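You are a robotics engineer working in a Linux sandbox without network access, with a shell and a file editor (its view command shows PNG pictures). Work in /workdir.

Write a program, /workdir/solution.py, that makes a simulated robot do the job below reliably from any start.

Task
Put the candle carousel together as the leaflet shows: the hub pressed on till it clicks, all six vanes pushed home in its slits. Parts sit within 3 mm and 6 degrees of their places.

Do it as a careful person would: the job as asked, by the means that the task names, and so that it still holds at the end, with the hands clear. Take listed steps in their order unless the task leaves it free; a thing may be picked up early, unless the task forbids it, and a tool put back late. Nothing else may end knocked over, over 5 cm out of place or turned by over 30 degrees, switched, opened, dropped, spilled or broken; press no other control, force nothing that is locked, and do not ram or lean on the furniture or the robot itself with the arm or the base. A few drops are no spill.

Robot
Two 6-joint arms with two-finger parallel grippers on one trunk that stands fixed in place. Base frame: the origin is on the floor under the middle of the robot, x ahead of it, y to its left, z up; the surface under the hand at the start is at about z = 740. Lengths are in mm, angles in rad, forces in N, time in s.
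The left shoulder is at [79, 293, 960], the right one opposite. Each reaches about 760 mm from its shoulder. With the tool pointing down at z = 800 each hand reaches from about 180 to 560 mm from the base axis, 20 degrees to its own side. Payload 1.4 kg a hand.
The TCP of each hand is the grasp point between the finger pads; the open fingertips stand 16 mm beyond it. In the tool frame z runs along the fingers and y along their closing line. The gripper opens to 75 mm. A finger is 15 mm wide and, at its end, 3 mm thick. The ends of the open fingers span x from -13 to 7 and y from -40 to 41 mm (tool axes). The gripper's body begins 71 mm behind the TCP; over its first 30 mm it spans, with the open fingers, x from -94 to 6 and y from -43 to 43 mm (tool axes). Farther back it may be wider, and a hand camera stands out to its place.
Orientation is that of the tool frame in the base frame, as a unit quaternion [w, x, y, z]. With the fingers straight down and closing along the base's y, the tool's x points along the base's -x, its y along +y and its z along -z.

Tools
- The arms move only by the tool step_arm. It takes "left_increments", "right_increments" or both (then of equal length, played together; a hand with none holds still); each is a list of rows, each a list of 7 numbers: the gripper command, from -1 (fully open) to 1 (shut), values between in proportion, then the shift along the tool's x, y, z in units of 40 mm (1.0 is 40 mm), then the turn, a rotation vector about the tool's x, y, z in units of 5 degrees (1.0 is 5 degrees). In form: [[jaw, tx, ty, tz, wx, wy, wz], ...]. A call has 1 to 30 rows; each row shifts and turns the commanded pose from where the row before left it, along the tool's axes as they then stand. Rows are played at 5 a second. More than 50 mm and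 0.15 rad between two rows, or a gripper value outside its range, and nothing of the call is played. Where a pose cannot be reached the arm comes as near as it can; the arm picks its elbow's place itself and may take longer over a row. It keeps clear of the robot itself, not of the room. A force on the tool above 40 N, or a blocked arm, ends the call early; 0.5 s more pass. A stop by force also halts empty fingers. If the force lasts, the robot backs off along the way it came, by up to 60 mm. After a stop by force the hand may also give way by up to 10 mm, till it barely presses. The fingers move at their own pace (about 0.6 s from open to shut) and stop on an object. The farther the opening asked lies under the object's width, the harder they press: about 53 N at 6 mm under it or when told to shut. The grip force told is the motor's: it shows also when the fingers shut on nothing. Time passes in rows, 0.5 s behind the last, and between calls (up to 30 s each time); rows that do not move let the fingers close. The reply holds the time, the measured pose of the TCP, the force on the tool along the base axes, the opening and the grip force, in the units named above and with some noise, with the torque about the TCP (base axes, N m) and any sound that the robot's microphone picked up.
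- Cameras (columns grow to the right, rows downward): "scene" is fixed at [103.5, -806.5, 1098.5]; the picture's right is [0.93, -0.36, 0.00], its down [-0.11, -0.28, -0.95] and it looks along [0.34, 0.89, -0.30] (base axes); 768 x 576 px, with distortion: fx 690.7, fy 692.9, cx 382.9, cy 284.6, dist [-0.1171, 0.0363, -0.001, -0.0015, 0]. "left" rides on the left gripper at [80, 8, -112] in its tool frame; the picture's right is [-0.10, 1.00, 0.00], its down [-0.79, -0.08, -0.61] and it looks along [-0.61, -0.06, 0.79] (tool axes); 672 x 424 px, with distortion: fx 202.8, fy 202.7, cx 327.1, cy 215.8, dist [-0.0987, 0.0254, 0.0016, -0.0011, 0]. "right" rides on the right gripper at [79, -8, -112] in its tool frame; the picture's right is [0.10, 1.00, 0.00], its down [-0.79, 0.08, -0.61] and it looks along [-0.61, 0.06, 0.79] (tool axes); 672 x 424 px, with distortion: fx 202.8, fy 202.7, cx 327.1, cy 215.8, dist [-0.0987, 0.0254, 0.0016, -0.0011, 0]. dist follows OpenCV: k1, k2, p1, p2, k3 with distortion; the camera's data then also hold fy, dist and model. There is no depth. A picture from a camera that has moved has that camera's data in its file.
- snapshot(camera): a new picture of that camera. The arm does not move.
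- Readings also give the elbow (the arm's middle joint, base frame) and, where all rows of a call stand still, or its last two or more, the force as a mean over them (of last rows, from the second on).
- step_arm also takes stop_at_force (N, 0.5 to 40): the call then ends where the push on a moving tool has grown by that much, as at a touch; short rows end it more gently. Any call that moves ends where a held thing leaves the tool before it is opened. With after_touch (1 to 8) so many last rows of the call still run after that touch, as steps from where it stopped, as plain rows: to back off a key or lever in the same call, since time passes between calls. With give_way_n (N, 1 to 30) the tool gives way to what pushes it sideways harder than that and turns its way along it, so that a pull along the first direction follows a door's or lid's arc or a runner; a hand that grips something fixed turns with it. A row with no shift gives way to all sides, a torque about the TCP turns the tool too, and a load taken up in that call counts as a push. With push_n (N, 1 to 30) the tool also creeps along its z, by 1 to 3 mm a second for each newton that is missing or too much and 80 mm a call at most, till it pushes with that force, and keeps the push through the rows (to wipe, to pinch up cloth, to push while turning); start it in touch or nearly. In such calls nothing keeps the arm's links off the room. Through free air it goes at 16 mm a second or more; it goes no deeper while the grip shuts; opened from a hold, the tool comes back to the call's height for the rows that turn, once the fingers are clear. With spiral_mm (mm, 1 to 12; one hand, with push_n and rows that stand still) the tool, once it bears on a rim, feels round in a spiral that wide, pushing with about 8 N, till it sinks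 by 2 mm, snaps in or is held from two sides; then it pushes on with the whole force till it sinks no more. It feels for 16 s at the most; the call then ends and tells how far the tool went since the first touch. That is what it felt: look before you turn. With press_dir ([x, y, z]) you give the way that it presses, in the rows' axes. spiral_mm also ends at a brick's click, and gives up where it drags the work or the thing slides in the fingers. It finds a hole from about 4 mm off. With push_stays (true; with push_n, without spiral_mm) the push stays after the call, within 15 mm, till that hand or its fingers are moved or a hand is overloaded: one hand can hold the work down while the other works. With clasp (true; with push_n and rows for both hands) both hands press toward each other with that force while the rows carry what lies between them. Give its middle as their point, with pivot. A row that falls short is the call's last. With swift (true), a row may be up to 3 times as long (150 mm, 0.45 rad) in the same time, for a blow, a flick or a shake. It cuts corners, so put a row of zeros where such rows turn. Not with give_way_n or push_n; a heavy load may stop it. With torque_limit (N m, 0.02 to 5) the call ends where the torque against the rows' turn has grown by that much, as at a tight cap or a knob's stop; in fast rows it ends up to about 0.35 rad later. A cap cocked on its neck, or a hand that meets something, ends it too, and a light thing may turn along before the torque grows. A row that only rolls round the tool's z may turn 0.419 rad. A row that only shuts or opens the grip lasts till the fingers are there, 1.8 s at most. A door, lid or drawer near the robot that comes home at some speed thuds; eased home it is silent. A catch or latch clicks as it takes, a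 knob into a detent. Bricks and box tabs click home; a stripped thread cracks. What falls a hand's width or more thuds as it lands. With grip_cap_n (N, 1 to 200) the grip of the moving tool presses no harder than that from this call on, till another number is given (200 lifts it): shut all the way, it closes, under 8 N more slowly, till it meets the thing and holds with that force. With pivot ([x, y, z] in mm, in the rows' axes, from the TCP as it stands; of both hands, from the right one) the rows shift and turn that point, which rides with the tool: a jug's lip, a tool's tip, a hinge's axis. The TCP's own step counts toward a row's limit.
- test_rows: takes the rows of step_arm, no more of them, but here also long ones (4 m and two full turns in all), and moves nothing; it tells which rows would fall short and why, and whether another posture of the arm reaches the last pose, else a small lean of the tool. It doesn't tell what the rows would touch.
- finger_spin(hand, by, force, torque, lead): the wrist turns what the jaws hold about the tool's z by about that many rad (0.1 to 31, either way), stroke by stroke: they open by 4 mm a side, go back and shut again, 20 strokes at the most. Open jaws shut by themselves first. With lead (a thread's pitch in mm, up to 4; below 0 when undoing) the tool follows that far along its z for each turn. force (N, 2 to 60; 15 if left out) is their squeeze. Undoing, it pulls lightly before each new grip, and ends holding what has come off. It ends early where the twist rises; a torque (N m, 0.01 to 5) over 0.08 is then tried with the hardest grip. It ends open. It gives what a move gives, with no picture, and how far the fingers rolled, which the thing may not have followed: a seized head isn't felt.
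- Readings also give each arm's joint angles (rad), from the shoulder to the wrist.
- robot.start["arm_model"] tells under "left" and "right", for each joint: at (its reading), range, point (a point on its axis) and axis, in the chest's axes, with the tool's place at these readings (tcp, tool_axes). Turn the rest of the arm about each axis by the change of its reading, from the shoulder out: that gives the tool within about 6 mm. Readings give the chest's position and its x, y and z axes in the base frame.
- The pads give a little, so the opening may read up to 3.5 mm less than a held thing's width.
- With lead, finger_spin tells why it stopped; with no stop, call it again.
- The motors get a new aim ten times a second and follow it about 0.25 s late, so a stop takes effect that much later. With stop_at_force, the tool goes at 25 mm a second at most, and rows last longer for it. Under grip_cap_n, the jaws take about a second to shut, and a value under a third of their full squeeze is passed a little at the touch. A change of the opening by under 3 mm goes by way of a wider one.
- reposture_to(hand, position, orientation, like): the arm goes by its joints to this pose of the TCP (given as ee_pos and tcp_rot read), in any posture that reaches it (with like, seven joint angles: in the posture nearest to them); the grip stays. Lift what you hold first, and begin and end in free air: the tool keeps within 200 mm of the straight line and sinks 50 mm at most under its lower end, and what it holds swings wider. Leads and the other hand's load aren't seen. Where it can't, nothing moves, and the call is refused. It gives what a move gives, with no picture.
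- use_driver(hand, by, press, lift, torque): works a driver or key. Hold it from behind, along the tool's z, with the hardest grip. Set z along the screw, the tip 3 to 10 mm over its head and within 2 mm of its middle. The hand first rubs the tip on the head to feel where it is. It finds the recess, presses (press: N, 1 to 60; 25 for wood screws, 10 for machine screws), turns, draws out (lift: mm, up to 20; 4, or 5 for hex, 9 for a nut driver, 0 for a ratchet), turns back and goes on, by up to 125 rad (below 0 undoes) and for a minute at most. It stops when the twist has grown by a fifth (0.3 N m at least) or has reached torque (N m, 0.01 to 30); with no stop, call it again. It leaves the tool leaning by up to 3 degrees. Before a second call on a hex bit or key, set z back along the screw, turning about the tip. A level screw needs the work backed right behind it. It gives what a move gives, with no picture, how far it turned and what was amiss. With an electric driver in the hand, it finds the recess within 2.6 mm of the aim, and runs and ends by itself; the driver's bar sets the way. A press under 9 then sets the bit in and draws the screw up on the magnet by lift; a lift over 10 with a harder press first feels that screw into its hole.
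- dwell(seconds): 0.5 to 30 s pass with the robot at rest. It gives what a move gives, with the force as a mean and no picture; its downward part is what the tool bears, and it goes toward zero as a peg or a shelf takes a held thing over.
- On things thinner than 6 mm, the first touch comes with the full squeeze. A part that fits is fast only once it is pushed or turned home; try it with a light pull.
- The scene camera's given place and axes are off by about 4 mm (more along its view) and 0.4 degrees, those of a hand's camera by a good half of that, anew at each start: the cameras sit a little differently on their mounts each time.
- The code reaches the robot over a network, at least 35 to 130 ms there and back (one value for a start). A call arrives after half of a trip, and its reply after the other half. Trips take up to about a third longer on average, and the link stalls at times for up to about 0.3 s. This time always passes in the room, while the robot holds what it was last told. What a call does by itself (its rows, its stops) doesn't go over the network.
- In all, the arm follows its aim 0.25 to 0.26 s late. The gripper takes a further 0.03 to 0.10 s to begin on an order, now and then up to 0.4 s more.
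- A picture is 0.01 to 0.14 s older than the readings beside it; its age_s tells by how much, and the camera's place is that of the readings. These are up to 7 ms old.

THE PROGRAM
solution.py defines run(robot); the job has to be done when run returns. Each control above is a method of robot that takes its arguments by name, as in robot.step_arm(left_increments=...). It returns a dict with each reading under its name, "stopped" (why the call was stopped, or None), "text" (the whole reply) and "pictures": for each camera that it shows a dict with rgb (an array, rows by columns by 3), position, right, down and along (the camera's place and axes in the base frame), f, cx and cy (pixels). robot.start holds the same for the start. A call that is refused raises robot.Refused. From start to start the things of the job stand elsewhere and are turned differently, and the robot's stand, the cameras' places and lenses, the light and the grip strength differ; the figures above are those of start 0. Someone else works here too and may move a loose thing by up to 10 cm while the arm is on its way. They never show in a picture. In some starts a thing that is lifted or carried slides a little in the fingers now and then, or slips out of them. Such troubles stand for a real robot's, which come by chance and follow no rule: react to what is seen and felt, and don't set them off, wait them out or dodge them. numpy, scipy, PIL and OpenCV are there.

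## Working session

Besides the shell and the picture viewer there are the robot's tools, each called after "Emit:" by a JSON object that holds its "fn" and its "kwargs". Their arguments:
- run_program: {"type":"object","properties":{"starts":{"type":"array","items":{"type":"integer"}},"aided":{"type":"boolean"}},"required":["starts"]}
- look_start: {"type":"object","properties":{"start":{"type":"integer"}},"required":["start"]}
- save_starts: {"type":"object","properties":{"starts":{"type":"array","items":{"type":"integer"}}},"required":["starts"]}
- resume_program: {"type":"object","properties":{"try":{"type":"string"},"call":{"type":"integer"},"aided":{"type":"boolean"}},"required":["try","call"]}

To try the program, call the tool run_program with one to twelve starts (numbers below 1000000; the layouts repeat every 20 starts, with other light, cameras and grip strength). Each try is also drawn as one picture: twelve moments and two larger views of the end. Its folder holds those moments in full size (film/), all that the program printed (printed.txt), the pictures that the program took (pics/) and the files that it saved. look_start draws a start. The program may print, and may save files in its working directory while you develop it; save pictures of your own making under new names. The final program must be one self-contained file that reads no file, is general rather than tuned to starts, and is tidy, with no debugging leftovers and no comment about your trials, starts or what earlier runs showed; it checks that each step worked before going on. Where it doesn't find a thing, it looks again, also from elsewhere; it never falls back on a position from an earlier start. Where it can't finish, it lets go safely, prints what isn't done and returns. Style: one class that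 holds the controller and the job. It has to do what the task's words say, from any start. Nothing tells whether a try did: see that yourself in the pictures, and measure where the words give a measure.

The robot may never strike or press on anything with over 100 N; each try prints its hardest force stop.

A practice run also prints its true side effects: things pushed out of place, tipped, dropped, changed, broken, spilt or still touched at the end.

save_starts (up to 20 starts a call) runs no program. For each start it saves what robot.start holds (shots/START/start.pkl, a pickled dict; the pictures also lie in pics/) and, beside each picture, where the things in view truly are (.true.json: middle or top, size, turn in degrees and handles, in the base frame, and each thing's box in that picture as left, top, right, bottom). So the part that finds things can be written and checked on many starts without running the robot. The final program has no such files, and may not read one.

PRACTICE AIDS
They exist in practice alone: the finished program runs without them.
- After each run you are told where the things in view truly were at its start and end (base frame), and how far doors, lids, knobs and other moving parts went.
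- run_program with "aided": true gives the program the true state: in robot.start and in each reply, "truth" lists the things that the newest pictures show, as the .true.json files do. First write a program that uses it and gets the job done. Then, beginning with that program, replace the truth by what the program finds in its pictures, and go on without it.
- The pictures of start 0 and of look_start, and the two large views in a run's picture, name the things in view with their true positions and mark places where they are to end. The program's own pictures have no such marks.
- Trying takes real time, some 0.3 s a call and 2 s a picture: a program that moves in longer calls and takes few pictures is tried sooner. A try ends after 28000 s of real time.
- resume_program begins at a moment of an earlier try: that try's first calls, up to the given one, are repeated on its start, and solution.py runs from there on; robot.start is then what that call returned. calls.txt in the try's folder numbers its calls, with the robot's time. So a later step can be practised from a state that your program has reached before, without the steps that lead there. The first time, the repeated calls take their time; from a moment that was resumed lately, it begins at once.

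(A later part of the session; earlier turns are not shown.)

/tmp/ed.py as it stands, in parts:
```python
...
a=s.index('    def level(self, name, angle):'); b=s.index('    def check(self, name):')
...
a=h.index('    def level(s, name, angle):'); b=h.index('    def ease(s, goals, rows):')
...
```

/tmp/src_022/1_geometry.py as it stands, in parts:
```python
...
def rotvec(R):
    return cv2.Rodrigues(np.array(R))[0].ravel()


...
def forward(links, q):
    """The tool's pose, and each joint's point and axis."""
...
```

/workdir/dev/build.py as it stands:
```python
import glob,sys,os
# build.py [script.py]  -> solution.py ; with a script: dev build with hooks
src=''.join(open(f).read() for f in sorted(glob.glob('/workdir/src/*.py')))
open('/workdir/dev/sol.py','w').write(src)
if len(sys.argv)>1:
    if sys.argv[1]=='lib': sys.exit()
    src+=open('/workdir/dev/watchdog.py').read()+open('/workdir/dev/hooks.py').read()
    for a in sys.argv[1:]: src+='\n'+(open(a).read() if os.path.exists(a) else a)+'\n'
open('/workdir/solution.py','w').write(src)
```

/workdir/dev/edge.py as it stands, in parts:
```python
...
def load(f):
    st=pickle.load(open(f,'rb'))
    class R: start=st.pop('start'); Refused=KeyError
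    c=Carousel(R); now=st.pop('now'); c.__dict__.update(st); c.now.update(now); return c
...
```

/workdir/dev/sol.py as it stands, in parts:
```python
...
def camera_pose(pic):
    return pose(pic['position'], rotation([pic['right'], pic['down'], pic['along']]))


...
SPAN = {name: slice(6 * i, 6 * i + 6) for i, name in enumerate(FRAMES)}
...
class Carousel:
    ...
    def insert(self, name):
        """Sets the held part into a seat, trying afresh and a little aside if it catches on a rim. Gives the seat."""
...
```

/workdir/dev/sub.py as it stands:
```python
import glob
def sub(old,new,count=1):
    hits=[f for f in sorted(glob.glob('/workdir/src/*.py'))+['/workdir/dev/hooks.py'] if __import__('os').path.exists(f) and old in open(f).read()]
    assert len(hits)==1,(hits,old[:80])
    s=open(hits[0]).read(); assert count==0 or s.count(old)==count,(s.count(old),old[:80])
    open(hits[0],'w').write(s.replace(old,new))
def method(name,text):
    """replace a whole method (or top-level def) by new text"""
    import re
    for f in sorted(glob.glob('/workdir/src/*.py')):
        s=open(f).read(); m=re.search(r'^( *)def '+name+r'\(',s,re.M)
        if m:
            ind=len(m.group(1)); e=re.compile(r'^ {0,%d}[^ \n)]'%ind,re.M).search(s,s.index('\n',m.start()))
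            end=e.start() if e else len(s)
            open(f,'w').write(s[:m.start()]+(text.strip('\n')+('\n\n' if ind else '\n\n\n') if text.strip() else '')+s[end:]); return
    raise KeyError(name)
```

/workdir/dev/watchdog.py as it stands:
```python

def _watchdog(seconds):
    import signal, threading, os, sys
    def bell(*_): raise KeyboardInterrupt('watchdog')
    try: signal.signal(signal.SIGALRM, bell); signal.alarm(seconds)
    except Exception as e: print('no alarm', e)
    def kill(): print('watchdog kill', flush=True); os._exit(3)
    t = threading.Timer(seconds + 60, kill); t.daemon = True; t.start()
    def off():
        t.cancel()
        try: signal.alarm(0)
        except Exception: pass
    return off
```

```bash
cd /workdir; cat dev/mock.py | head -80; cat /tmp/m.py; sed -n '/def kit_shapes/,/^def robot_shapes/p' src/1_geometry.py
```

```text
# kinematic mock: plans and motions only
import sys,pickle,time,traceback; sys.path.insert(0,'/workdir/dev')
from sol import *; from truthlib import truth,start
np.set_printoptions(precision=0,suppress=True,linewidth=190)
HALF=dict(base=18,block=11,rest=10)
class M(Carousel):
    def __init__(s,i):
        class R: Refused=KeyError
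        R.start=start(i); super().__init__(R); s.D=truth(i); s.t=0; s.out=[]; s.low=99; s.parks=0
    def send(s,cmds,rest):
      for side,commands in cmds.items():
        a=s.arms[side]; s.t+=.2*(len(commands)+rest)+.6
        if len(commands): a.command=commands[-1]; s.read_joints(side,a.command)
        h=s.held(side); w=getattr(s,'w',0)
        s.now[side+'_opening']=max(37.5*(1-a.jaw),w-1 if a.jaw==1 else 0)
        if h=='hub' and s.where('hub')[2,3]<911.5 and s.where('hub')[2,3]>900 and length(s.where('hub','base')[:2,3])<2: s.clicked=True
    def bend(s,*a): return 0
    def choose_grasp(s,name):
        r=super().choose_grasp(name); s.w=r[1]; s.out.append(str(r[0][:3,3].round()).replace(' ',',').replace(',,',',').replace('.','') if name in VANES else ''); return r
    def best_pose(s,*a,**k):
        r=super().best_pose(*a,**k); s.merit=r[0]; return r
    def snap(s,side): return None
    def study(s,pic): return {n:1 for n in s.known()}
    def fit(s,*a): return {}
    def prepare(s,*a): return None
    def find(s,pic,n,*a):
        t=s.D[n][0]; s.hang(n,None,at(*t['centre'])@rz(t['yaw'])@at(0,0,-HALF[n]),np.zeros(6)); return True
    def finish(s,name,*a): s.note(kind_of(name).side,f'm{s.merit:.1f}'); return super().finish(name,*a)
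    def note(s,side,x=''):
        z=s.where(side)[:3,2]; s.out.append(f'{side[0]}{bearing(z):.0f}/{np.degrees(np.arccos(-z[2])):.0f}{x}')
    def grip(s,n,*a): s.out.append('|'+n[:2]); super().grip(n,*a)
    def choose_stances(s,pair,*k):
        t=time.time(); r=super().choose_stances(pair,*k); s.out.append('|'+str([(a[0],round(bearing(s.outward(b))),c,round(s.leeway(a,s.posture(a,k[0](b,c,0))),2).item()) for a,b,c in r]).replace(' ','').replace("'",'')+f'{time.time()-t:.0f}s'); return r
    def travel(s,side,T,*a):
        if T is PARKING[side]: s.out.append('P')
        return super().travel(side,T,*a)
    def post_watcher(s,side,point,*a):
        super().post_watcher(side,point,*a); e=s.where(side+" camera")[:3,3]-point; s.out.append(f'w{length(e):.0f}@{bearing(e):.0f}^{np.degrees(np.arcsin(e[2]/length(e))):.0f}')
if __name__=='__main__':
  for i in eval(sys.argv[1]):
    t=time.time(); m=M(i)
    try:
        m.work()
        for s in SIDES: m.park(s)
    except Trouble as e: m.out.append('TROUBLE '+str(e))
    print(i,f'{time.time()-t:.0f}s sim{m.t:.0f}',' '.join(m.out),flush=True)
import sys,time; sys.path.insert(0,'/workdir/dev')
from mock import *; import pickle,glob
def loadm(s,pat):
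    m=M(s%20); st=pickle.load(open(sorted(glob.glob(f'/workdir/runs/02*_start{s}/ck_*{pat}*.pkl'))[0],'rb')); st.pop('start'); now=st.pop('now'); m.__dict__.update(st); m.now.update(now)
    for a in m.arms.values(): a.sag=0*a.sag
    return m
if __name__=='__main__':
 for s in eval(sys.argv[1]):
  for h in eval(sys.argv[2]):
    m=loadm(s,'squeeze'); b=bearing(m.outward('vane 6')); m.settle(h-b); t=time.time()
    for n in VANES[:3]:
        try: m.level(n)
        except Trouble as e: m.out.append('TROUBLE '+str(e))
    print(s,round(b),h,m.where('base')[:2,3],f'sim{m.t:.0f} {time.time()-t:.0f}s',' '.join(m.out),flush=True)
def kit_shapes():
    """The parts and their holders, each with its foot at the origin; a vane's foot is the end of its tab."""
    base = [(lathe([(82, 0), (85, 3.5), (85, 17.5), (84, 19.8), (82, 20.8)], 48), WALNUT), (lathe([(2.6, 20), (2.6, 20.85)], 12), HOLE)]
    arch = [(box(-13.5, 13.5, -9, 9, 127, 148), WOOD), (lathe([(5.5, 126.95), (5.5, 148.05)], 12), HOLE)]
    dots = [(50, 37), (50, 62), (50, 87.2), (44, 111.2), (27.1, 129.5)]
    for s in (-1, 1):
        base.append((box(s * 43.8, s * 56.6, -6.4, 6.4, 20, 20.85), HOLE))
        base += [(lathe([(r, 20.8), (r, top)]) + [0, s * 64.5, 0], material)
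                 for r, top, material in ((15.8, 22.9, BRASS), (11.7, 35.2, BRASS), (7.2, 35.25, HOLE))]
        arch += [(box(s * 42.3, s * 58, -5.8, 5.8, 12, 87.4), WOOD), (box(s * 44, s * 56, -5.6, 5.6, 0, 12), WOOD)]
        arch += [(np.array([[s * r * np.cos(a), y, 87.4 + r * np.sin(a)] for r in (42.3, 58) for y in (-5.8, 5.8)
                            for a in np.radians([13 * k, 13 * k + 13])]), WOOD) for k in range(6)]
        arch += [(apply(at(s * x, 0, z) @ rx(90), lathe([(2.5, -6.1), (2.5, 6.1)], 12)), RED) for x, z in dots]
    spindle = [(lathe([(2.4, 0), (2.4, 176)], 12), STEEL), (lathe([(34, 17.5), (34, 21.9)], 40), WHITE),
               (lathe([(3.5, 78.3), (6.7, 81.5), (6.7, 99.3), (3.5, 102.5)], 16), RED)]
    tiers = [(10.8, 21.9), (6.3, 36.1)], [(8.3, 36.1), (3.5, 49.5)], [(5.5, 49.5), (.3, 62.8)]
    spindle += [(apply(rz(120 * k) @ at(21, 0, 0), lathe(tier, 16)), GREEN) for k in range(3) for tier in tiers]
    hub = [(prism([apply(rz(30 + 60 * k), [27.7, 0, 0])[:2] for k in range(6)], 0, 24), RED),
           (lathe([(3.1, -.05), (3.1, 24.05)], 12), HOLE)]
    hub += [(apply(slit(k) @ at(0, -.25, -.35), box(-1, .05, -6.6, 6.6, -3.7, 3.7)), HOLE) for k in range(6)]
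    blade = [(-24.7, 4.8), (26, 16), (35.5, 14.5), (41.3, 7.7)]
    vane = box(-39.8, -24.7, -4.8, 4.8, -2, 2), prism(blade + [(43.2, 0)] + [(x, -y) for x, y in blade], -2, 2)
    return dict(
        base=base, arch=arch, spindle=spindle, hub=hub, vane=[(apply(inv(FLAT), points), WOOD) for points in vane],
        sweep=[(lathe([(96, 0), (96, 24)]), OTHER)],
        candle=[(lathe([(7, 0), (7, 56.5), (1.9, 64.5)]), WHITE)],
        finial=[(lathe([(5.7, 8), (8, 11.9), (8.3, 20.2), (5.8, 27.3), (.9, 38)]), GREEN)],
        block=[(box(-85, 85, -120, 120, 0, 22), WOOD)],
        rest=[(box(-110, 110, -95, 95, 0, 7.8), WALNUT)]
        + [(box(x - 3.7, x + 3.7, -90, 90, 7.8, 20), WOOD) for x in (-82.4, -26.2, 26.2, 82.4)])


def robot_shapes():
```

```bash
cd /workdir; cat > /tmp/a1.py <<'E'
import sys; sys.path.insert(0,'/workdir/dev')
from sol import *; import pickle,glob
np.set_printoptions(precision=2,suppress=True,linewidth=200)
d='/workdir/runs/022_start169/'
for f in sorted(glob.glob(d+'lk_*.pkl')):
    k=int(f[-8:-4])
    if not 60<k<200: continue
    L=pickle.load(open(f,'rb'))
    t,m,c=L['after']; t0,m0,c0=L['before']
    A=[x for x in L['truth'] if x['name'].endswith('arch')]; B=[x for x in L['truth'] if x['name'].endswith('base')]
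    print(k,L['pic']['camera'][0],np.array(L['now']['left_ee_pos']),'arch',A and (np.array(A[0]['centre']),A[0]['yaw']),'base',B and np.array(B[0]['centre']),'| d', {n:(m-m0)[SPAN[n]][:3] for n in ('base','left','left shift','arch')}, np.array(L['now']['left_contact_force']))
E
python3 dev/build.py lib; python3 /tmp/a1.py | sed 's/array//g' | cut -c1-260
```

```text
65 l [402.2  72.7 939.5] arch (([397.,  36., 893.]), -100.0) base [391.  34. 758.] | d {'base': ([ 0.18, -0.03, -0.  ]), 'left': ([1.43, 0.14, 0.13]), 'left shift': ([ 0.43,  0.01, -0.27]), 'arch': ([-0.56, -0.22,  0.56])} [-1.8  0.9 -0.1]
68 r [402.2  72.8 939.2] arch (([396.,  36., 892.]), -100.0) base [391.  34. 758.] | d {'base': ([-0.36, -0.06,  0.  ]), 'left': ([ 0.06, -0.27,  0.28]), 'left shift': ([ 0.09,  0.51, -0.22]), 'arch': ([-1.17,  0.01, -0.18])} [-0.9  0.5 -0.7]
70 l [399.7  73.9 921.6] arch (([394.,  36., 875.]), -100.0) base [391.  34. 758.] | d {'base': ([0.07, 0.02, 0.  ]), 'left': ([-0.24, -0.28,  0.37]), 'left shift': ([-0.17, -0.06,  0.39]), 'arch': ([-0.17,  0.04, -0.02])} [ 5.1 -2.8 -0.5]
71 r [399.7  73.9 921.6] arch (([394.,  36., 875.]), -100.0) base [391.  34. 758.] | d {'base': ([-0.12,  0.08,  0.  ]), 'left': ([-0.06, -0.01,  0.13]), 'left shift': ([ 0.1 ,  0.06, -0.31]), 'arch': ([ 0.03, -0.01, -0.03])} [ 5.1 -2.8 -0.5]
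84 l [401.3  72.4 907.7] arch (([395.,  34., 861.]), -100.0) base [391.  34. 758.] | d {'base': ([ 0.17,  0.16, -0.  ]), 'left': ([-0.14, -0.13, -0.27]), 'left shift': ([-0.02, -0.01,  0.14]), 'arch': ([0.45, 0.08, 0.12])} [-3.4  0.6 -1.3]
85 r [401.3  72.4 907.7] arch (([395.,  34., 861.]), -100.0) base [391.  34. 758.] | d {'base': ([-0.18,  0.13,  0.  ]), 'left': ([ 0.09, -0.05, -0.01]), 'left shift': ([0.04, 0.04, 0.  ]), 'arch': ([-0.67, -0.  , -0.01])} [-3.4  0.6 -1.3]
88 l [400.4  71.6 887.6] arch (([394.,  34., 842.]), -100.0) base [391.  34. 758.] | d {'base': ([0.02, 0.02, 0.  ]), 'left': ([ 0.25,  0.2 , -0.38]), 'left shift': ([ 0.12, -0.01, -0.25]), 'arch': ([ 0.08, -0.05, -0.01])} [0.6 0.7 2. ]
89 r [400.4  71.6 887.6] arch (([394.,  34., 842.]), -100.0) base [391.  34. 758.] | d {'base': ([-0.03,  0.01,  0.  ]), 'left': ([ 0.02, -0.07, -0.  ]), 'left shift': ([0.  , 0.03, 0.15]), 'arch': ([-0.06, -0.  , -0.06])} [0.6 0.7 2. ]
96 l [399.1  71.  881.6] arch (([394.,  34., 836.]), -100.0) base [391.  34. 758.] | d {'base': ([ 0.42,  0.07, -0.  ]), 'left': ([ 0.1 ,  0.16, -0.35]), 'left shift': ([ 0.07, -0.01, -0.04]), 'arch': ([0.08, 0.02, 0.11])} [-0.1  0.6  1.1]
97 r [399.1  71.  881.6] arch (([394.,  34., 836.]), -100.0) base [391.  34. 758.] | d {'base': ([-0.38, -0.07,  0.  ]), 'left': ([ 0.26, -0.05, -0.14]), 'left shift': ([0.02, 0.05, 0.14]), 'arch': ([-0.66,  0.01, -0.09])} [-0.1  0.6  1.1]
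100 l [399.1  69.8 884.8] arch (([393.,  33., 839.]), -100.0) base [391.  34. 758.] | d {'base': ([ 0.07,  0.03, -0.  ]), 'left': ([ 0.43, -0.13,  0.12]), 'left shift': ([-0.02,  0.03, -0.04]), 'arch': ([ 0.17, -0.06,  0.16])} [ 3.2 -0.3 -0.2]
101 r [399.1  69.8 884.8] arch (([393.,  33., 839.]), -100.0) base [391.  34. 758.] | d {'base': ([0.04, 0.02, 0.  ]), 'left': ([-0.05, -0.01,  0.08]), 'left shift': ([ 0.  ,  0.02, -0.02]), 'arch': ([-0.3 , -0.  , -0.33])} [ 3.2 -0.3 -0.2]
112 l [399.1  69.2 881.9] arch (([394.,  32., 836.]), -100.0) base [391.  34. 758.] | d {'base': ([0.06, 0.05, 0.  ]), 'left': ([-0.12,  0.03, -0.03]), 'left shift': ([-0.01, -0.02, -0.01]), 'arch': ([ 0.55, -0.02,  0.31])} [-3.4  2.2 -0.8]
113 r [399.1  69.2 881.9] arch (([394.,  32., 836.]), -100.0) base [391.  34. 758.] | d {'base': ([ 0.1 , -0.29,  0.  ]), 'left': ([-0.01, -0.26,  0.03]), 'left shift': ([-0.04,  0.01,  0.13]), 'arch': ([-0.64, -0.01, -0.2 ])} [-3.4  2.2 -0.8]
117 l [399.9  69.6 936.6] arch (([393.,  31., 890.]), -100.0) base [391.  34. 758.] | d {'base': ([-0.05, -0.  , -0.  ]), 'left': ([-0.26, -0.33,  0.8 ]), 'left shift': ([-0.04,  0.03, -0.21]), 'arch': ([ 1.59,  0.14, -0.13])} [-0.1 -0.6 -1.8]
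119 r [400.   69.6 936.8] arch (([393.,  31., 890.]), -100.0) base [391.  34. 758.] | d {'base': ([0.04, 0.17, 0.  ]), 'left': ([-0.02,  0.08, -0.  ]), 'left shift': ([ 0.03, -0.1 ,  0.01]), 'arch': ([-1.23,  0.08,  0.06])} [ 0.4  0.2 -2. ]
122 l [400.4  71.6 922. ] arch (([394.,  34., 875.]), -100.0) base [391.  34. 758.] | d {'base': ([ 0.02, -0.01,  0.  ]), 'left': ([-0.11, -0.1 ,  0.05]), 'left shift': ([-0.03, -0.01,  0.13]), 'arch': ([-0.07,  0.04, -0.02])} [ 4.1 -0.8  0.5]
123 r [400.4  71.6 922. ] arch (([394.,  34., 875.]), -100.0) base [391.  34. 758.] | d {'base': ([ 0.03, -0.04,  0.  ]), 'left': ([ 0.1 , -0.19,  0.08]), 'left shift': ([-0.07, -0.  ,  0.24]), 'arch': ([-0.19, -0.  , -0.07])} [ 4.1 -0.8  0.5]
131 l [401.   71.8 906.5] arch (([395.,  33., 861.]), -100.0) base [391.  34. 758.] | d {'base': ([-0.17, -0.07,  0.  ]), 'left': ([-0.35,  0.17, -0.  ]), 'left shift': ([ 0.05, -0.03, -0.24]), 'arch': ([-3.14,  0.12, -0.1 ])} [ 0.6 -0.6  0.2]
132 r [401.   71.8 906.5] arch (([395.,  33., 861.]), -100.0) base [391.  34. 758.] | d {'base': ([-0.14, -0.  ,  0.  ]), 'left': ([0.03, 0.01, 0.01]), 'left shift': ([ 0.02,  0.01, -0.04]), 'arch': ([ 2.66, -0.04, -0.18])} [ 0.6 -0.6  0.2]
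134 l [400.2  72.3 886.9] arch (([393.,  34., 841.]), -100.0) base [391.  34. 758.] | d {'base': ([ 0.04, -0.01, -0.  ]), 'left': ([-0.2 , -0.16, -0.06]), 'left shift': ([-0.04, -0.  ,  0.2 ]), 'arch': ([-0.03, -0.07,  0.07])} [-2.9  0.6  0.1]
135 r [400.2  72.3 886.9] arch (([393.,  34., 841.]), -100.0) base [391.  34. 758.] | d {'base': ([-0.07, -0.08, -0.  ]), 'left': ([ 0.04, -0.07,  0.03]), 'left shift': ([-0.02, -0.01,  0.06]), 'arch': ([ 0.23, -0.01, -0.01])} [-2.9  0.6  0.1]
145 l [399.6  71.7 881.5] arch (([394.,  34., 836.]), -100.0) base [391.  34. 758.] | d {'base': ([0.53, 0.03, 0.  ]), 'left': ([ 0.23,  0.31, -0.45]), 'left shift': ([ 0.1 , -0.02, -0.08]), 'arch': ([-1.32, -0.13,  0.2 ])} [-4.4  1.8  0.5]
146 r [399.6  71.7 881.5] arch (([394.,  34., 836.]), -100.0) base [391.  34. 758.] | d {'base': ([-0.61, -0.13,  0.  ]), 'left': ([ 0.41, -0.07, -0.24]), 'left shift': ([0.02, 0.04, 0.1 ]), 'arch': ([ 1.22,  0.01, -0.08])} [-4.4  1.8  0.5]
149 l [399.   70.6 886.1] arch (([393.,  34., 840.]), -100.0) base [391.  34. 758.] | d {'base': ([0.07, 0.05, 0.  ]), 'left': ([0.79, 0.01, 0.02]), 'left shift': ([ 0.06,  0.03, -0.06]), 'arch': ([-4.59,  0.09,  0.31])} [ 2.4 -0.8 -0.7]
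150 r [399.   70.6 886.1] arch (([393.,  34., 840.]), -100.0) base [391.  34. 758.] | d {'base': ([-0.01, -0.01,  0.  ]), 'left': ([ 0.  , -0.02,  0.07]), 'left shift': ([ 0.  ,  0.01, -0.01]), 'arch': ([ 4.88, -0.14, -0.53])} [ 2.4 -0.8 -0.7]
159 l [399.8  70.  881.5] arch (([394.,  33., 836.]), -100.0) base [391.  34. 758.] | d {'base': ([-0.09,  0.13,  0.  ]), 'left': ([-0.48, -0.08, -0.25]), 'left shift': ([ 0.  , -0.  ,  0.06]), 'arch': ([ 0.62, -0.04,  0.63])} [-1.3  1.2  3.8]
160 r [399.8  70.  881.5] arch (([394.,  33., 836.]), -100.0) base [391.  34. 758.] | d {'base': ([ 0.33, -0.04,  0.  ]), 'left': ([-0.21, -0.04,  0.16]), 'left shift': ([-0.02,  0.  , -0.01]), 'arch': ([-0.71,  0.01, -0.15])} [-1.3  1.2  3.8]
164 l [400.   70.6 884.8] arch (([394.,  34., 838.]), -100.0) base [391.  34. 758.] | d {'base': ([0.03, 0.02, 0.  ]), 'left': ([ 0.2 , -0.19,  0.22]), 'left shift': ([ 0.01,  0.02, -0.05]), 'arch': ([-3.25,  0.16, -0.04])} [ 0.   0.8 -1.7]
165 r [400.   70.6 884.8] arch (([394.,  34., 838.]), -100.0) base [391.  34. 758.] | d {'base': ([-0.11, -0.02, -0.  ]), 'left': ([0.04, 0.04, 0.02]), 'left shift': ([ 0.01,  0.01, -0.01]), 'arch': ([ 2.97, -0.03, -0.52])} [ 0.   0.8 -1.7]
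177 l [398.9  70.5 882. ] arch (([393.,  33., 836.]), -100.0) base [391.  34. 758.] | d {'base': ([ 0.19, -0.05, -0.  ]), 'left': ([0.15, 0.14, 0.03]), 'left shift': ([ 0.03, -0.01, -0.07]), 'arch': ([-1.7 , -0.04,  0.29])} [ 2.4 -0.7  0. ]
178 r [398.9  70.5 882. ] arch (([393.,  33., 836.]), -100.0) base [391.  34. 758.] | d {'base': ([-0.37, -0.26, -0.  ]), 'left': ([ 0.24, -0.2 , -0.1 ]), 'left shift': ([0.  , 0.04, 0.04]), 'arch': ([ 1.8 , -0.01, -0.33])} [ 2.4 -0.7  0. ]
182 l [401.7  71.  937.1] arch (([395.,  32., 890.]), -101.0) base [391.  34. 758.] | d {'base': ([-0.05,  0.05, -0.  ]), 'left': ([-0.24, -0.45,  0.57]), 'left shift': ([-0.01,  0.06, -0.34]), 'arch': ([1.26, 0.29, 0.52])} [ 0.  -0.2 -2.4]
184 r [401.8  70.9 937.3] arch (([395.,  32., 891.]), -101.0) base [391.  34. 758.] | d {'base': ([0.07, 0.06, 0.  ]), 'left': ([-0.06, -0.05,  0.18]), 'left shift': ([-0.02, -0.02, -0.06]), 'arch': ([-0.86,  0.06, -0.17])} [ 1.   0.3 -0.7]
188 l [400.8  72.4 923.1] arch (([394.,  33., 877.]), -100.0) base [391.  34. 758.] | d {'base': ([-0.03,  0.02, -0.  ]), 'left': ([-0.47, -0.17, -0.13]), 'left shift': ([-0.01, -0.01,  0.04]), 'arch': ([ 0.04, -0.04,  0.05])} [ 0.2 -0.4 -0.2]
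189 r [400.8  72.4 923.1] arch (([394.,  33., 877.]), -100.0) base [391.  34. 758.] | d {'base': ([ 0.04, -0.01,  0.  ]), 'left': ([ 0.06, -0.16,  0.04]), 'left shift': ([-0.04, -0.  ,  0.14]), 'arch': ([-0.21,  0.01, -0.02])} [ 0.2 -0.4 -0.2]
196 l [401.   71.9 905.8] arch (([394.,  33., 860.]), -100.0) base [391.  34. 758.] | d {'base': ([-0.01,  0.08,  0.  ]), 'left': ([-0.07,  0.15,  0.04]), 'left shift': ([ 0.03, -0.03, -0.16]), 'arch': ([-2.67, -0.03, -0.04])} [-4.1  1.8 -0.5]
197 r [401.   71.9 905.8] arch (([394.,  33., 860.]), -100.0) base [391.  34. 758.] | d {'base': ([-0.07, -0.05,  0.  ]), 'left': ([0.03, 0.  , 0.06]), 'left shift': ([-0.  ,  0.  , -0.01]), 'arch': ([ 2.09, -0.03, -0.3 ])} [-4.1  1.8 -0.5]
199 l [399.5  71.5 886.5] arch (([393.,  34., 840.]), -100.0) base [391.  34. 758.] | d {'base': ([0.04, 0.02, 0.  ]), 'left': ([ 0.55,  0.41, -0.6 ]), 'left shift': ([ 0.15,  0.01, -0.17]), 'arch': ([ 0.04, -0.04, -0.03])} [0.5 0.4 1.7]
```

```bash
cd /workdir; sed -n '/^def arm_links/,/^def guard/p' src/1_geometry.py; cat > /tmp/a2.py <<'E'
import sys; sys.path.insert(0,'/workdir/dev')
from sol import *; import pickle,glob
np.set_printoptions(precision=2,suppress=True,linewidth=200)
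for d in sorted(glob.glob('/workdir/runs/02[12]_start*')):
    D={'left':[],'right':[]}
    for f in sorted(glob.glob(d+'/lk_*.pkl'))[::2]:
        L=pickle.load(open(f,'rb')); s=L['pic']['camera'].split()[0]; a=L['arms'][s]
        T=forward(a.links,a.q)[0]
        w,x,y,z=L['now'][s+'_tcp_rot']
        from scipy.spatial.transform import Rotation as R
        Rm=R.from_quat([x,y,z,w]).as_matrix()
        D[s].append(np.r_[T[:3,:3].T@(T[:3,3]-L['now'][s+'_ee_pos']),np.degrees(rotvec(Rm.T@T[:3,:3]))])
    print(d[-3:],*[(s,np.median(D[s],0),np.percentile(np.abs(D[s]-np.median(D[s],0)),70,0)[:3]) for s in D])
E
python3 /tmp/a2.py | sed 's/array//g'
```

```text
def arm_links(model, chest):
    axes = unit(np.array(model['axis'])[JOINTS])
    return SimpleNamespace(rest=np.array(model['at'])[JOINTS], limits=np.array(model['range'])[JOINTS],
                           points=np.array(model['point'])[JOINTS] + chest, axes=axes,
                           skew=np.array([cross(np.eye(3), axis) for axis in axes]),
                           tool=pose(np.array(model['tcp']) + chest, rotation(model['tool_axes'])))


def forward(links, q):
    """The tool's pose, and each joint's point and axis."""
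    a = (q - links.rest)[:, None, None]
    turns = np.eye(3) + np.sin(a) * links.skew + (1 - np.cos(a)) * links.skew @ links.skew
    R, t, points, axes = np.eye(3), np.zeros(3), np.empty((6, 3)), np.empty((6, 3))
    for i in range(6):
        points[i], axes[i] = R @ links.points[i] + t, R @ links.axes[i]
        R = R @ turns[i]
        t = points[i] - R @ links.points[i]
    return pose(t, R) @ links.tool, points, axes


def inverse(links, T, seed):
    """The joint angles near a seed that give a tool pose, or None."""
    q = np.array(seed, float)
    for _ in range(20):
        now, points, axes = forward(links, q)
        miss = np.hstack([T[:3, 3] - now[:3, 3], 200 * rotvec(T[:3, :3] @ now[:3, :3].T)])
        if np.abs(miss).max() < .01:
            return q
        J = np.hstack([cross(axes, now[:3, 3] - points), 200 * axes]).T
        step = np.linalg.solve(J.T @ J + 20 * np.eye(6), J.T @ miss)
        q += step * min(1, .4 / np.abs(step).max())
    return None


def slack(links, q):
    """How far a posture is from the joints' ends (rad)."""
    return min((q - links.limits[:, 0]).min(), (links.limits[:, 1] - q).min())


def guard(links, q):
148 ('left', ([ 0.03, -0.7 , -0.42, -0.01, -0.05, -0.01]), ([0.4 , 0.63, 0.25])) ('right', ([ 0.35,  0.43, -0.06, -0.04,  0.07, -0.04]), ([0.23, 0.19, 0.18]))
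149 ('left', ([-0.07,  0.25,  0.26,  0.01,  0.02,  0.02]), ([0.36, 0.54, 0.25])) ('right', ([ 0.02, -0.39, -0.03,  0.06, -0.02,  0.01]), ([0.25, 0.19, 0.16]))
150 ('left', ([ 0.16,  0.39,  0.19, -0.01, -0.03, -0.  ]), ([0.39, 0.25, 0.19])) ('right', ([-0.05, -0.21,  0.07, -0.07,  0.07, -0.04]), ([0.21, 0.19, 0.16]))
151 ('left', ([0.1 , 0.1 , 0.17, 0.02, 0.01, 0.03]), ([0.32, 0.38, 0.24])) ('right', ([-0.01, -0.22,  0.22,  0.02, -0.02,  0.02]), ([0.15, 0.23, 0.17]))
152 ('left', ([ 0.5 ,  0.06,  0.11, -0.05, -0.  , -0.01]), ([0.55, 0.3 , 0.33])) ('right', ([-0.16,  0.14, -0.04,  0.04, -0.  , -0.  ]), ([0.22, 0.17, 0.17]))
153 ('left', ([ 0.21, -0.44, -0.25,  0.08, -0.01, -0.02]), ([0.3 , 0.51, 0.38])) ('right', ([ 0.32, -0.28, -0.09,  0.05,  0.  , -0.02]), ([0.22, 0.21, 0.25]))
154 ('left', ([-0.15, -0.18, -0.51,  0.01, -0.01, -0.01]), ([0.37, 0.6 , 0.23])) ('right', ([ 0.25,  0.05, -0.07, -0.04, -0.01, -0.  ]), ([0.19, 0.17, 0.2 ]))
155 ('left', ([ 0.81,  0.53,  0.1 , -0.02,  0.02,  0.01]), ([0.61, 0.42, 0.43])) ('right', ([-0.24,  0.03, -0.01,  0.03,  0.06, -0.02]), ([0.2 , 0.15, 0.17]))
156 ('left', ([ 0.15,  0.04, -0.21, -0.05,  0.03,  0.04]), ([0.2 , 0.44, 0.24])) ('right', ([ 0.19,  0.1 , -0.13,  0.06,  0.04, -0.  ]), ([0.18, 0.2 , 0.17]))
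157 ('left', ([ 0.81, -0.18, -0.38,  0.01, -0.03, -0.01]), ([0.51, 0.29, 0.38])) ('right', ([-0.5 ,  0.12, -0.28, -0.05, -0.07,  0.02]), ([0.25, 0.2 , 0.18]))
158 ('left', ([ 0.6 ,  0.49,  0.38, -0.04,  0.02,  0.02]), ([0.49, 0.49, 0.2 ])) ('right', ([-0.15, -0.33,  0.16, -0.02, -0.02,  0.02]), ([0.22, 0.21, 0.22]))
159 ('left', ([ 0.83,  0.66, -0.01,  0.04, -0.04, -0.02]), ([0.48, 0.48, 0.44])) ('right', ([-0.25,  0.08, -0.02, -0.  , -0.05,  0.03]), ([0.3, 0.2, 0.2]))
160 ('left', ([ 0.35, -0.58, -0.74,  0.02,  0.01, -0.  ]), ([0.28, 0.63, 0.36])) ('right', ([ 0.22,  0.37, -0.04,  0.05,  0.03, -0.04]), ([0.18, 0.25, 0.2 ]))
161 ('left', ([ 0.44, -0.24, -0.25,  0.07, -0.  , -0.02]), ([0.39, 0.43, 0.49])) ('right', ([-0.43,  0.19, -0.22,  0.03, -0.12,  0.05]), ([0.18, 0.29, 0.14]))
162 ('left', ([ 0.41,  0.26,  0.25,  0.03, -0.01, -0.04]), ([0.47, 0.41, 0.52])) ('right', ([-0.25,  0.2 ,  0.14, -0.04, -0.05, -0.  ]), ([0.22, 0.22, 0.16]))
163 ('left', ([ 0.44, -0.22, -0.39,  0.01,  0.03,  0.01]), ([0.2 , 0.37, 0.35])) ('right', ([ 0.01, -0.13,  0.02,  0.04,  0.01, -0.01]), ([0.25, 0.2 , 0.19]))
164 ('left', ([ 0.34,  0.54,  0.3 ,  0.04, -0.01, -0.05]), ([0.33, 0.73, 0.22])) ('right', ([-0.03,  0.13,  0.04, -0.  ,  0.06, -0.05]), ([0.22, 0.2 , 0.2 ]))
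165 ('left', ([ 0.12,  0.38,  0.18, -0.02,  0.  ,  0.04]), ([0.38, 0.64, 0.35])) ('right', ([-0.03, -0.21,  0.02,  0.  ,  0.04, -0.01]), ([0.24, 0.25, 0.2 ]))
166 ('left', ([0.84, 0.  , 0.08, 0.02, 0.01, 0.02]), ([0.7 , 0.31, 0.64])) ('right', ([-0.27, -0.1 ,  0.08, -0.01, -0.08,  0.06]), ([0.31, 0.21, 0.19]))
167 ('left', ([ 0.39,  0.46,  0.08,  0.02, -0.  ,  0.01]), ([0.47, 0.35, 0.51])) ('right', ([-0.57, -0.11, -0.21, -0.02, -0.08,  0.05]), ([0.37, 0.21, 0.19]))
168 ('left', ([-0.08,  0.19,  0.07, -0.  , -0.02,  0.01]), ([0.58, 0.59, 0.53])) ('right', ([ 0.16,  0.01,  0.12,  0.03,  0.02, -0.04]), ([0.2 , 0.23, 0.17]))
169 ('left', ([ 0.4 ,  1.81,  0.31, -0.02, -0.05, -0.02]), ([0.28, 1.05, 0.21])) ('right', ([-0.04,  0.04, -0.15, -0.06, -0.02, -0.02]), ([0.23, 0.2 , 0.24]))
```

```bash
cd /workdir; cat > /tmp/a3.py <<'E'
import sys; sys.path.insert(0,'/workdir/dev')
from sol import *; import pickle,glob
from scipy.spatial.transform import Rotation as R
np.set_printoptions(precision=2,suppress=True,linewidth=200)
for d in sorted(glob.glob('/workdir/runs/02[2]_start*'))+sorted(glob.glob('/workdir/runs/021_start*'))[:5]:
    D={'left':[],'right':[]}
    st=pickle.load(open(d+'/ck_0000_recover.pkl','rb')); S=st['start']
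    for f in sorted(glob.glob(d+'/lk_*.pkl')):
        L=pickle.load(open(f,'rb')); s=L['pic']['camera'].split()[0]; a=L['arms'][s]
        C=camera_pose(L['pic'])
        D[s].append((C[:3,:3]@st['tree'][s+' camera'][1][:3,:3].T,C[:3,3]-L['now'][s+'_ee_pos']))
    for s in D:
        A=np.vstack([np.c_[r,np.eye(3)] for r,_ in D[s]]); y=np.hstack([v for _,v in D[s]]); w=np.ones(len(y))
        for _ in range(5):
            x=np.linalg.lstsq(A*w[:,None],y*w,rcond=None)[0]; w=1/np.sqrt(1+((y-A@x)/.3)**2)
        print(d[-3:],s[0],'m-mount',x[:3]-st['tree'][s+' camera'][1][:3,3],'b',x[3:],'res',np.percentile(np.abs(y-A@x),[70,90]),'model-ee',st['arms'][s].links.tool[:3,3]-S[s+'_ee_pos'],S['chest position'])
E
python3 /tmp/a3.py | sed 's/array//g'
```

```text
160 l m-mount [-0.56 -0.85 -0.85] b [-0.72  0.6  -0.53] res [0.16 0.25] model-ee [-0.1  0.2 -0.1] [-0.1, -0.3, 959.9]
160 r m-mount [0.06 0.5  0.05] b [ 0.1  -0.28  0.03] res [0.16 0.25] model-ee [-0.1  0.  -0.1] [-0.1, -0.3, 959.9]
161 l m-mount [-0.07 -1.03 -0.37] b [ 0.01  0.86 -0.64] res [0.17 0.29] model-ee [0.  0.  0.1] [0.1, 0.2, 960.1]
161 r m-mount [-0.54  0.04 -0.08] b [-0.27 -0.1  -0.02] res [0.22 0.3 ] model-ee [0.1 0.2 0. ] [0.1, 0.2, 960.1]
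162 l m-mount [ 0.78 -0.12 -0.5 ] b [ 0.86  0.17 -0.56] res [0.17 0.27] model-ee [ 0.  -0.1  0.1] [-0.1, -0.0, 959.8]
162 r m-mount [-0.37  0.11  0.15] b [-0.22  0.09 -0.02] res [0.16 0.26] model-ee [-0.1  0.  -0.1] [-0.1, -0.0, 959.8]
163 l m-mount [-0.42 -0.66 -0.42] b [-0.61  0.67 -0.55] res [0.15 0.23] model-ee [ 0.1 -0.2 -0.2] [0.0, -0.1, 959.9]
163 r m-mount [-0.05 -0.05  0.17] b [ 0.01 -0.29  0.11] res [0.16 0.24] model-ee [-0.1 -0.1 -0.1] [0.0, -0.1, 959.9]
164 l m-mount [ 0.77  0.53 -0.3 ] b [ 0.79 -0.43 -0.44] res [0.17 0.26] model-ee [0.  0.  0.1] [-0.2, 0.2, 960.0]
164 r m-mount [-0.05  0.11 -0.12] b [ 0.09  0.13 -0.13] res [0.17 0.29] model-ee [ 0.   0.  -0.1] [-0.2, 0.2, 960.0]
165 l m-mount [ 0.12  1.14 -0.53] b [ 0.14 -1.05 -0.54] res [0.16 0.26] model-ee [0.  0.1 0. ] [-0.0, 0.0, 960.1]
165 r m-mount [ 0.18 -0.12 -0.08] b [0.21 0.24 0.07] res [0.17 0.26] model-ee [ 0.   0.2 -0.1] [-0.0, 0.0, 960.1]
166 l m-mount [ 0.73 -0.71 -0.43] b [ 0.81  0.63 -0.57] res [0.17 0.27] model-ee [-0.2  0.   0. ] [-0.0, 0.0, 960.1]
166 r m-mount [-0.27 -0.26  0.05] b [-0.27  0.15 -0.03] res [0.18 0.28] model-ee [0. 0. 0.] [-0.0, 0.0, 960.1]
167 l m-mount [ 0.95 -0.3  -0.7 ] b [ 1.02  0.2  -0.67] res [0.14 0.24] model-ee [ 0.   0.  -0.1] [0.1, -0.1, 960.2]
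167 r m-mount [-0.55 -0.26 -0.14] b [-0.28  0.22 -0.02] res [0.18 0.28] model-ee [0.  0.1 0.1] [0.1, -0.1, 960.2]
168 l m-mount [-0.35  0.97 -0.66] b [-0.3  -1.08 -0.58] res [0.17 0.28] model-ee [-0.1  0.1  0. ] [0.0, 0.1, 960.0]
168 r m-mount [0.31 0.15 0.02] b [0.25 0.13 0.08] res [0.15 0.26] model-ee [ 0.  -0.1  0.1] [0.0, 0.1, 960.0]
169 l m-mount [ 0.73  0.99 -0.51] b [ 0.89 -0.7  -0.57] res [0.17 0.26] model-ee [ 0.2 -0.1 -0.1] [-0.1, 0.1, 960.0]
169 r m-mount [-0.09 -0.15 -0.13] b [-0.08  0.32 -0.02] res [0.15 0.24] model-ee [0.  0.  0.1] [-0.1, 0.1, 960.0]
148 l m-mount [-0.89 -0.15 -0.64] b [-1.01  0.12 -0.56] res [0.16 0.25] model-ee [ 0.  -0.1 -0.1] [0.0, -0.1, 960.0]
148 r m-mount [ 0.14  0.62 -0.12] b [ 0.16 -0.35 -0.08] res [0.18 0.3 ] model-ee [0.  0.1 0.1] [0.0, -0.1, 960.0]
149 l m-mount [ 0.12  0.65 -0.29] b [ 0.11 -0.72 -0.37] res [0.17 0.27] model-ee [ 0.  -0.1  0.3] [-0.0, 0.0, 959.9]
149 r m-mount [ 0.13 -0.36 -0.14] b [0.13 0.2  0.04] res [0.16 0.27] model-ee [0.  0.1 0.2] [-0.0, 0.0, 959.9]
150 l m-mount [ 0.41  1.06 -0.46] b [ 0.37 -0.81 -0.4 ] res [0.15 0.27] model-ee [-0.1  0.1  0.1] [-0.0, -0.1, 960.0]
150 r m-mount [-0.03 -0.18 -0.05] b [ 0.11  0.16 -0.  ] res [0.18 0.28] model-ee [-0.1 -0.1  0.1] [-0.0, -0.1, 960.0]
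151 l m-mount [ 0.08  0.56 -0.21] b [-0.05 -0.6  -0.35] res [0.17 0.24] model-ee [0.1 0.1 0.1] [0.0, 0.1, 960.1]
151 r m-mount [ 0.16 -0.27  0.15] b [0.13 0.21 0.08] res [0.16 0.27] model-ee [ 0.  -0.1  0.1] [0.0, 0.1, 960.1]
152 l m-mount [ 0.47 -0.5  -0.23] b [ 0.48  0.61 -0.38] res [0.18 0.26] model-ee [ 0.  -0.1  0.1] [-0.1, 0.0, 960.1]
152 r m-mount [-0.14  0.08  0.05] b [-0.13 -0.02  0.05] res [0.15 0.27] model-ee [ 0.1  0.  -0.1] [-0.1, 0.0, 960.1]
```

```bash
cd /workdir; head -12 runs/022_start169/calls.txt | cut -c1-250; ls runs | head -20; ls runs/001*; grep -l snapshot dev/*.py; ls runs/022_start169/pics | head -4; cat runs/022_start169/pics/$(ls runs/022_start169/pics | grep json | sed -n 5p)
```

```text
1 4.1 s step_arm
2 4.2 s snapshot
3 9.6 s step_arm
4 9.7 s snapshot
5 14.2 s step_arm
6 15.8 s step_arm
7 15.9 s snapshot
8 18.0 s step_arm
9 18.1 s snapshot
10 19.9 s step_arm
11 20.8 s step_arm
12 21.8 s step_arm
002_start0
003_start0
003_start13
003_start7
004_start0
005_start0
006_start0
007_start0
007_start1
007_start13
007_start18
008_start0
009_start0
010_start0
011_start0
012_start0
013_start0
014_start0
015_start0
016_start100
dev/e1.py
dev/hooks.py
dev/sol.py
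dev/t1.py
dev/x2.py
dev/xlib.py
000_left.json
000_left.png
000_right.json
000_right.png
{"position": [245.4, -246.6, 1101.9], "right": [-0.3491, 0.9366, -0.0308], "down": [0.5235, 0.2222, 0.8226], "along": [0.7773, 0.2711, -0.5678], "f": 202.8, "cx": 327.1, "cy": 215.8, "fy": 202.7, "dist": [-0.0987, 0.0254, 0.0016, -0.0011, 0], "model": "radial", "age_s": 0.036}ls: cannot access 'runs/001*': No such file or directory
```

```bash
cd /workdir; grep -n snapshot dev/e1.py dev/t1.py dev/xlib.py | cut -c1-220; head -c 1800 runs/002_start0/printed.txt; ls runs/002_start0 runs/003_start0 | head -30
```

```text
dev/e1.py:9:        t=time.time(); r=robot.snapshot(camera='left'); print('real',time.time()-t); print(r['text']); print([k for k in r], list(r.get('pictures',{})))
dev/t1.py:19:        s=d['cam']; R.snapshot=lambda camera:d; t=time.time(); pic=c.snap(s)
dev/xlib.py:44:        r=s.r.snapshot(camera=c); s.keep('pic'+tag,r); return r['pictures'][c]
<class 'list'> ['stopped', 'text', 'time_s', 'left_ee_pos', 'left_tcp_rot', 'left_contact_force', 'left_wrist_torque', 'left_opening', 'left_grip_force', 'left_joint angles', 'left_elbow', 'right_ee_pos', 'right_tcp_rot', 'right_contact_force', 'right_wrist_torque', 'right_opening', 'right_grip_force', 'right_joint angles', 'right_elbow', 'chest position', 'chest axes', 'truth', 'pictures', 'arm_model']
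left t 1.1 cmd [ 348.8  183.9 1000. ] err [ 1.  -0.5 -0.9] [-0.2 -0.1  0. ] F [-3.2, 1.1, -1.7] T [-0.05, 0.02, 0.01] op 75.3 0.1 
real 1.487091302871704
time_s: 1.1
left_ee_pos: [349.8, 183.4, 999.1]
left_tcp_rot: [0.001, 0.0, 1.0, -0.002]
left_contact_force: [-3.2, 1.1, -1.7]
left_wrist_torque: [-0.05, 0.02, 0.01]
left_opening: 75.3
left_grip_force: 0.1
left_joint angles: [0.335, 0.318, 0.0, 1.379, 1.442, 1.569, 0.335]
left_elbow: [156.4, 267.8, 1210.8]
right_ee_pos: [315.8, -108.8, 962.9]
right_tcp_rot: [0.001, -0.002, 1.0, 0.003]
right_contact_force: [-1.1, 1.0, -0.4]
right_wrist_torque: [0.0, 0.01, 0.01]
right_opening: 74.7
right_grip_force: 0.0
right_joint angles: [0.565, 0.318, 0.0, 1.524, 1.295, 1.566, 0.562]
right_elbow: [146.1, -243.0, 1211.1]
left joints allow a turn about the tool's z of: [2.443, -1.745]
chest position: [0.2, -0.1, 960.1]
chest axes: [[1.0, 0.0, 0.0], [0.0, 1.0, 0.0], [0.0, 0.0, 1.0]]
['stopped', 'text', 'time_s', 'left_ee_pos', 'left_tcp_rot', 'left_contact_force', 'left_wrist_torque', 'left_opening', 'left_grip_force', 'left_joint angles', 'left_elbow', 'right_ee_pos', 'right_tcp_rot', 'right_contact_force', 'right_wrist_torque', 'right_opening', 'right_grip_force', 'right_joint angles', 'right_elbow', "left joints allow a turn about the tool's z of", 'chest position', 'chest axes', 'truth', 'pictures'] []
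left t 2.4 cmd [ 348.8  183.9 1000runs/002_start0:
calls.txt
film.png
log.pkl
printed.txt
solution.py

runs/003_start0:
calls.txt
film.png
printed.txt
solution.py
```

```bash
cd /workdir; cat dev/e1.py | cut -c1-250; grep -n "^\['stopped\|^real" runs/002_start0/printed.txt | cut -c1-400; python3 - <<'E'
import pickle,glob
for f in glob.glob('runs/00[3-6]_start*/*.pkl')[:3]:
    L=pickle.load(open(f,'rb'))
    try:
        for t in L:
            if 'pic' in str(t[0] if isinstance(t,tuple) else t.get('tag')): print(f,list(t[1] if isinstance(t,tuple) else t)); break
    except Exception as e: print(f,e)
E
```

```text
def run(robot):
    x=X(robot)
    print(type(robot.start['truth']),[k for k in robot.start])
    try:
        t=time.time()
        r=x.go('left',[348.8,183.9,1000],DOWN); print('real',time.time()-t); print(r['text']); print([k for k in r], list(r.get('pictures',{})))
        for i in range(3):
            r=x.go('left',hold=2)
        t=time.time(); r=robot.snapshot(camera='left'); print('real',time.time()-t); print(r['text']); print([k for k in r], list(r.get('pictures',{})))
        x.go('right',[330,-250,960],DOWN)
        x.pic('right')
        for p,R in [([420,30,960],DOWN),([420,30,880],DOWN),([420,30,820],DOWN),([460,30,830],Ry(25)@DOWN),([420,30,830],Rz(-45)@DOWN),([420,30,830],Rz(-90)@DOWN),([420,30,900],Rz(-45)@DOWN)]:
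            x.go('left',p,R,hold=2); x.pic('left')
        x.go('left',[400,100,1000],DOWN)
        for p,R in [([400,270,1000],DOWN),([400,270,970],Ry(20)@DOWN),([400,270,970],Rz(-60)@DOWN),([400,270,970],Rz(40)@DOWN)]:
            x.go('left',p,R,hold=2); x.pic('left')
        for p,R in [([400,-250,880],DOWN),([400,-250,810],DOWN),([400,-200,810],Rz(60)@DOWN),([440,-200,810],Ry(25)@DOWN),([400,-100,900],Rz(60)@DOWN),([420,30,860],Rz(60)@DOWN)]:
            x.go('right',p,R,hold=2); x.pic('right')
        x.pic('scene')
    finally: x.save()
3:real 1.487091302871704
24:['stopped', 'text', 'time_s', 'left_ee_pos', 'left_tcp_rot', 'left_contact_force', 'left_wrist_torque', 'left_opening', 'left_grip_force', 'left_joint angles', 'left_elbow', 'right_ee_pos', 'right_tcp_rot', 'right_contact_force', 'right_wrist_torque', 'right_opening', 'right_grip_force', 'right_joint angles', 'right_elbow', "left joints allow a turn about the tool's z of", 'chest position', 'ch
28:real 1.7582132816314697
30:['stopped', 'text', 'taken', 'truth', 'pictures'] ['left']
runs/006_start0/ck_0065_end.pkl 'str' object has no attribute 'get'
runs/006_start0/steps.pkl 'numpy.ndarray' object has no attribute 'get'
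```

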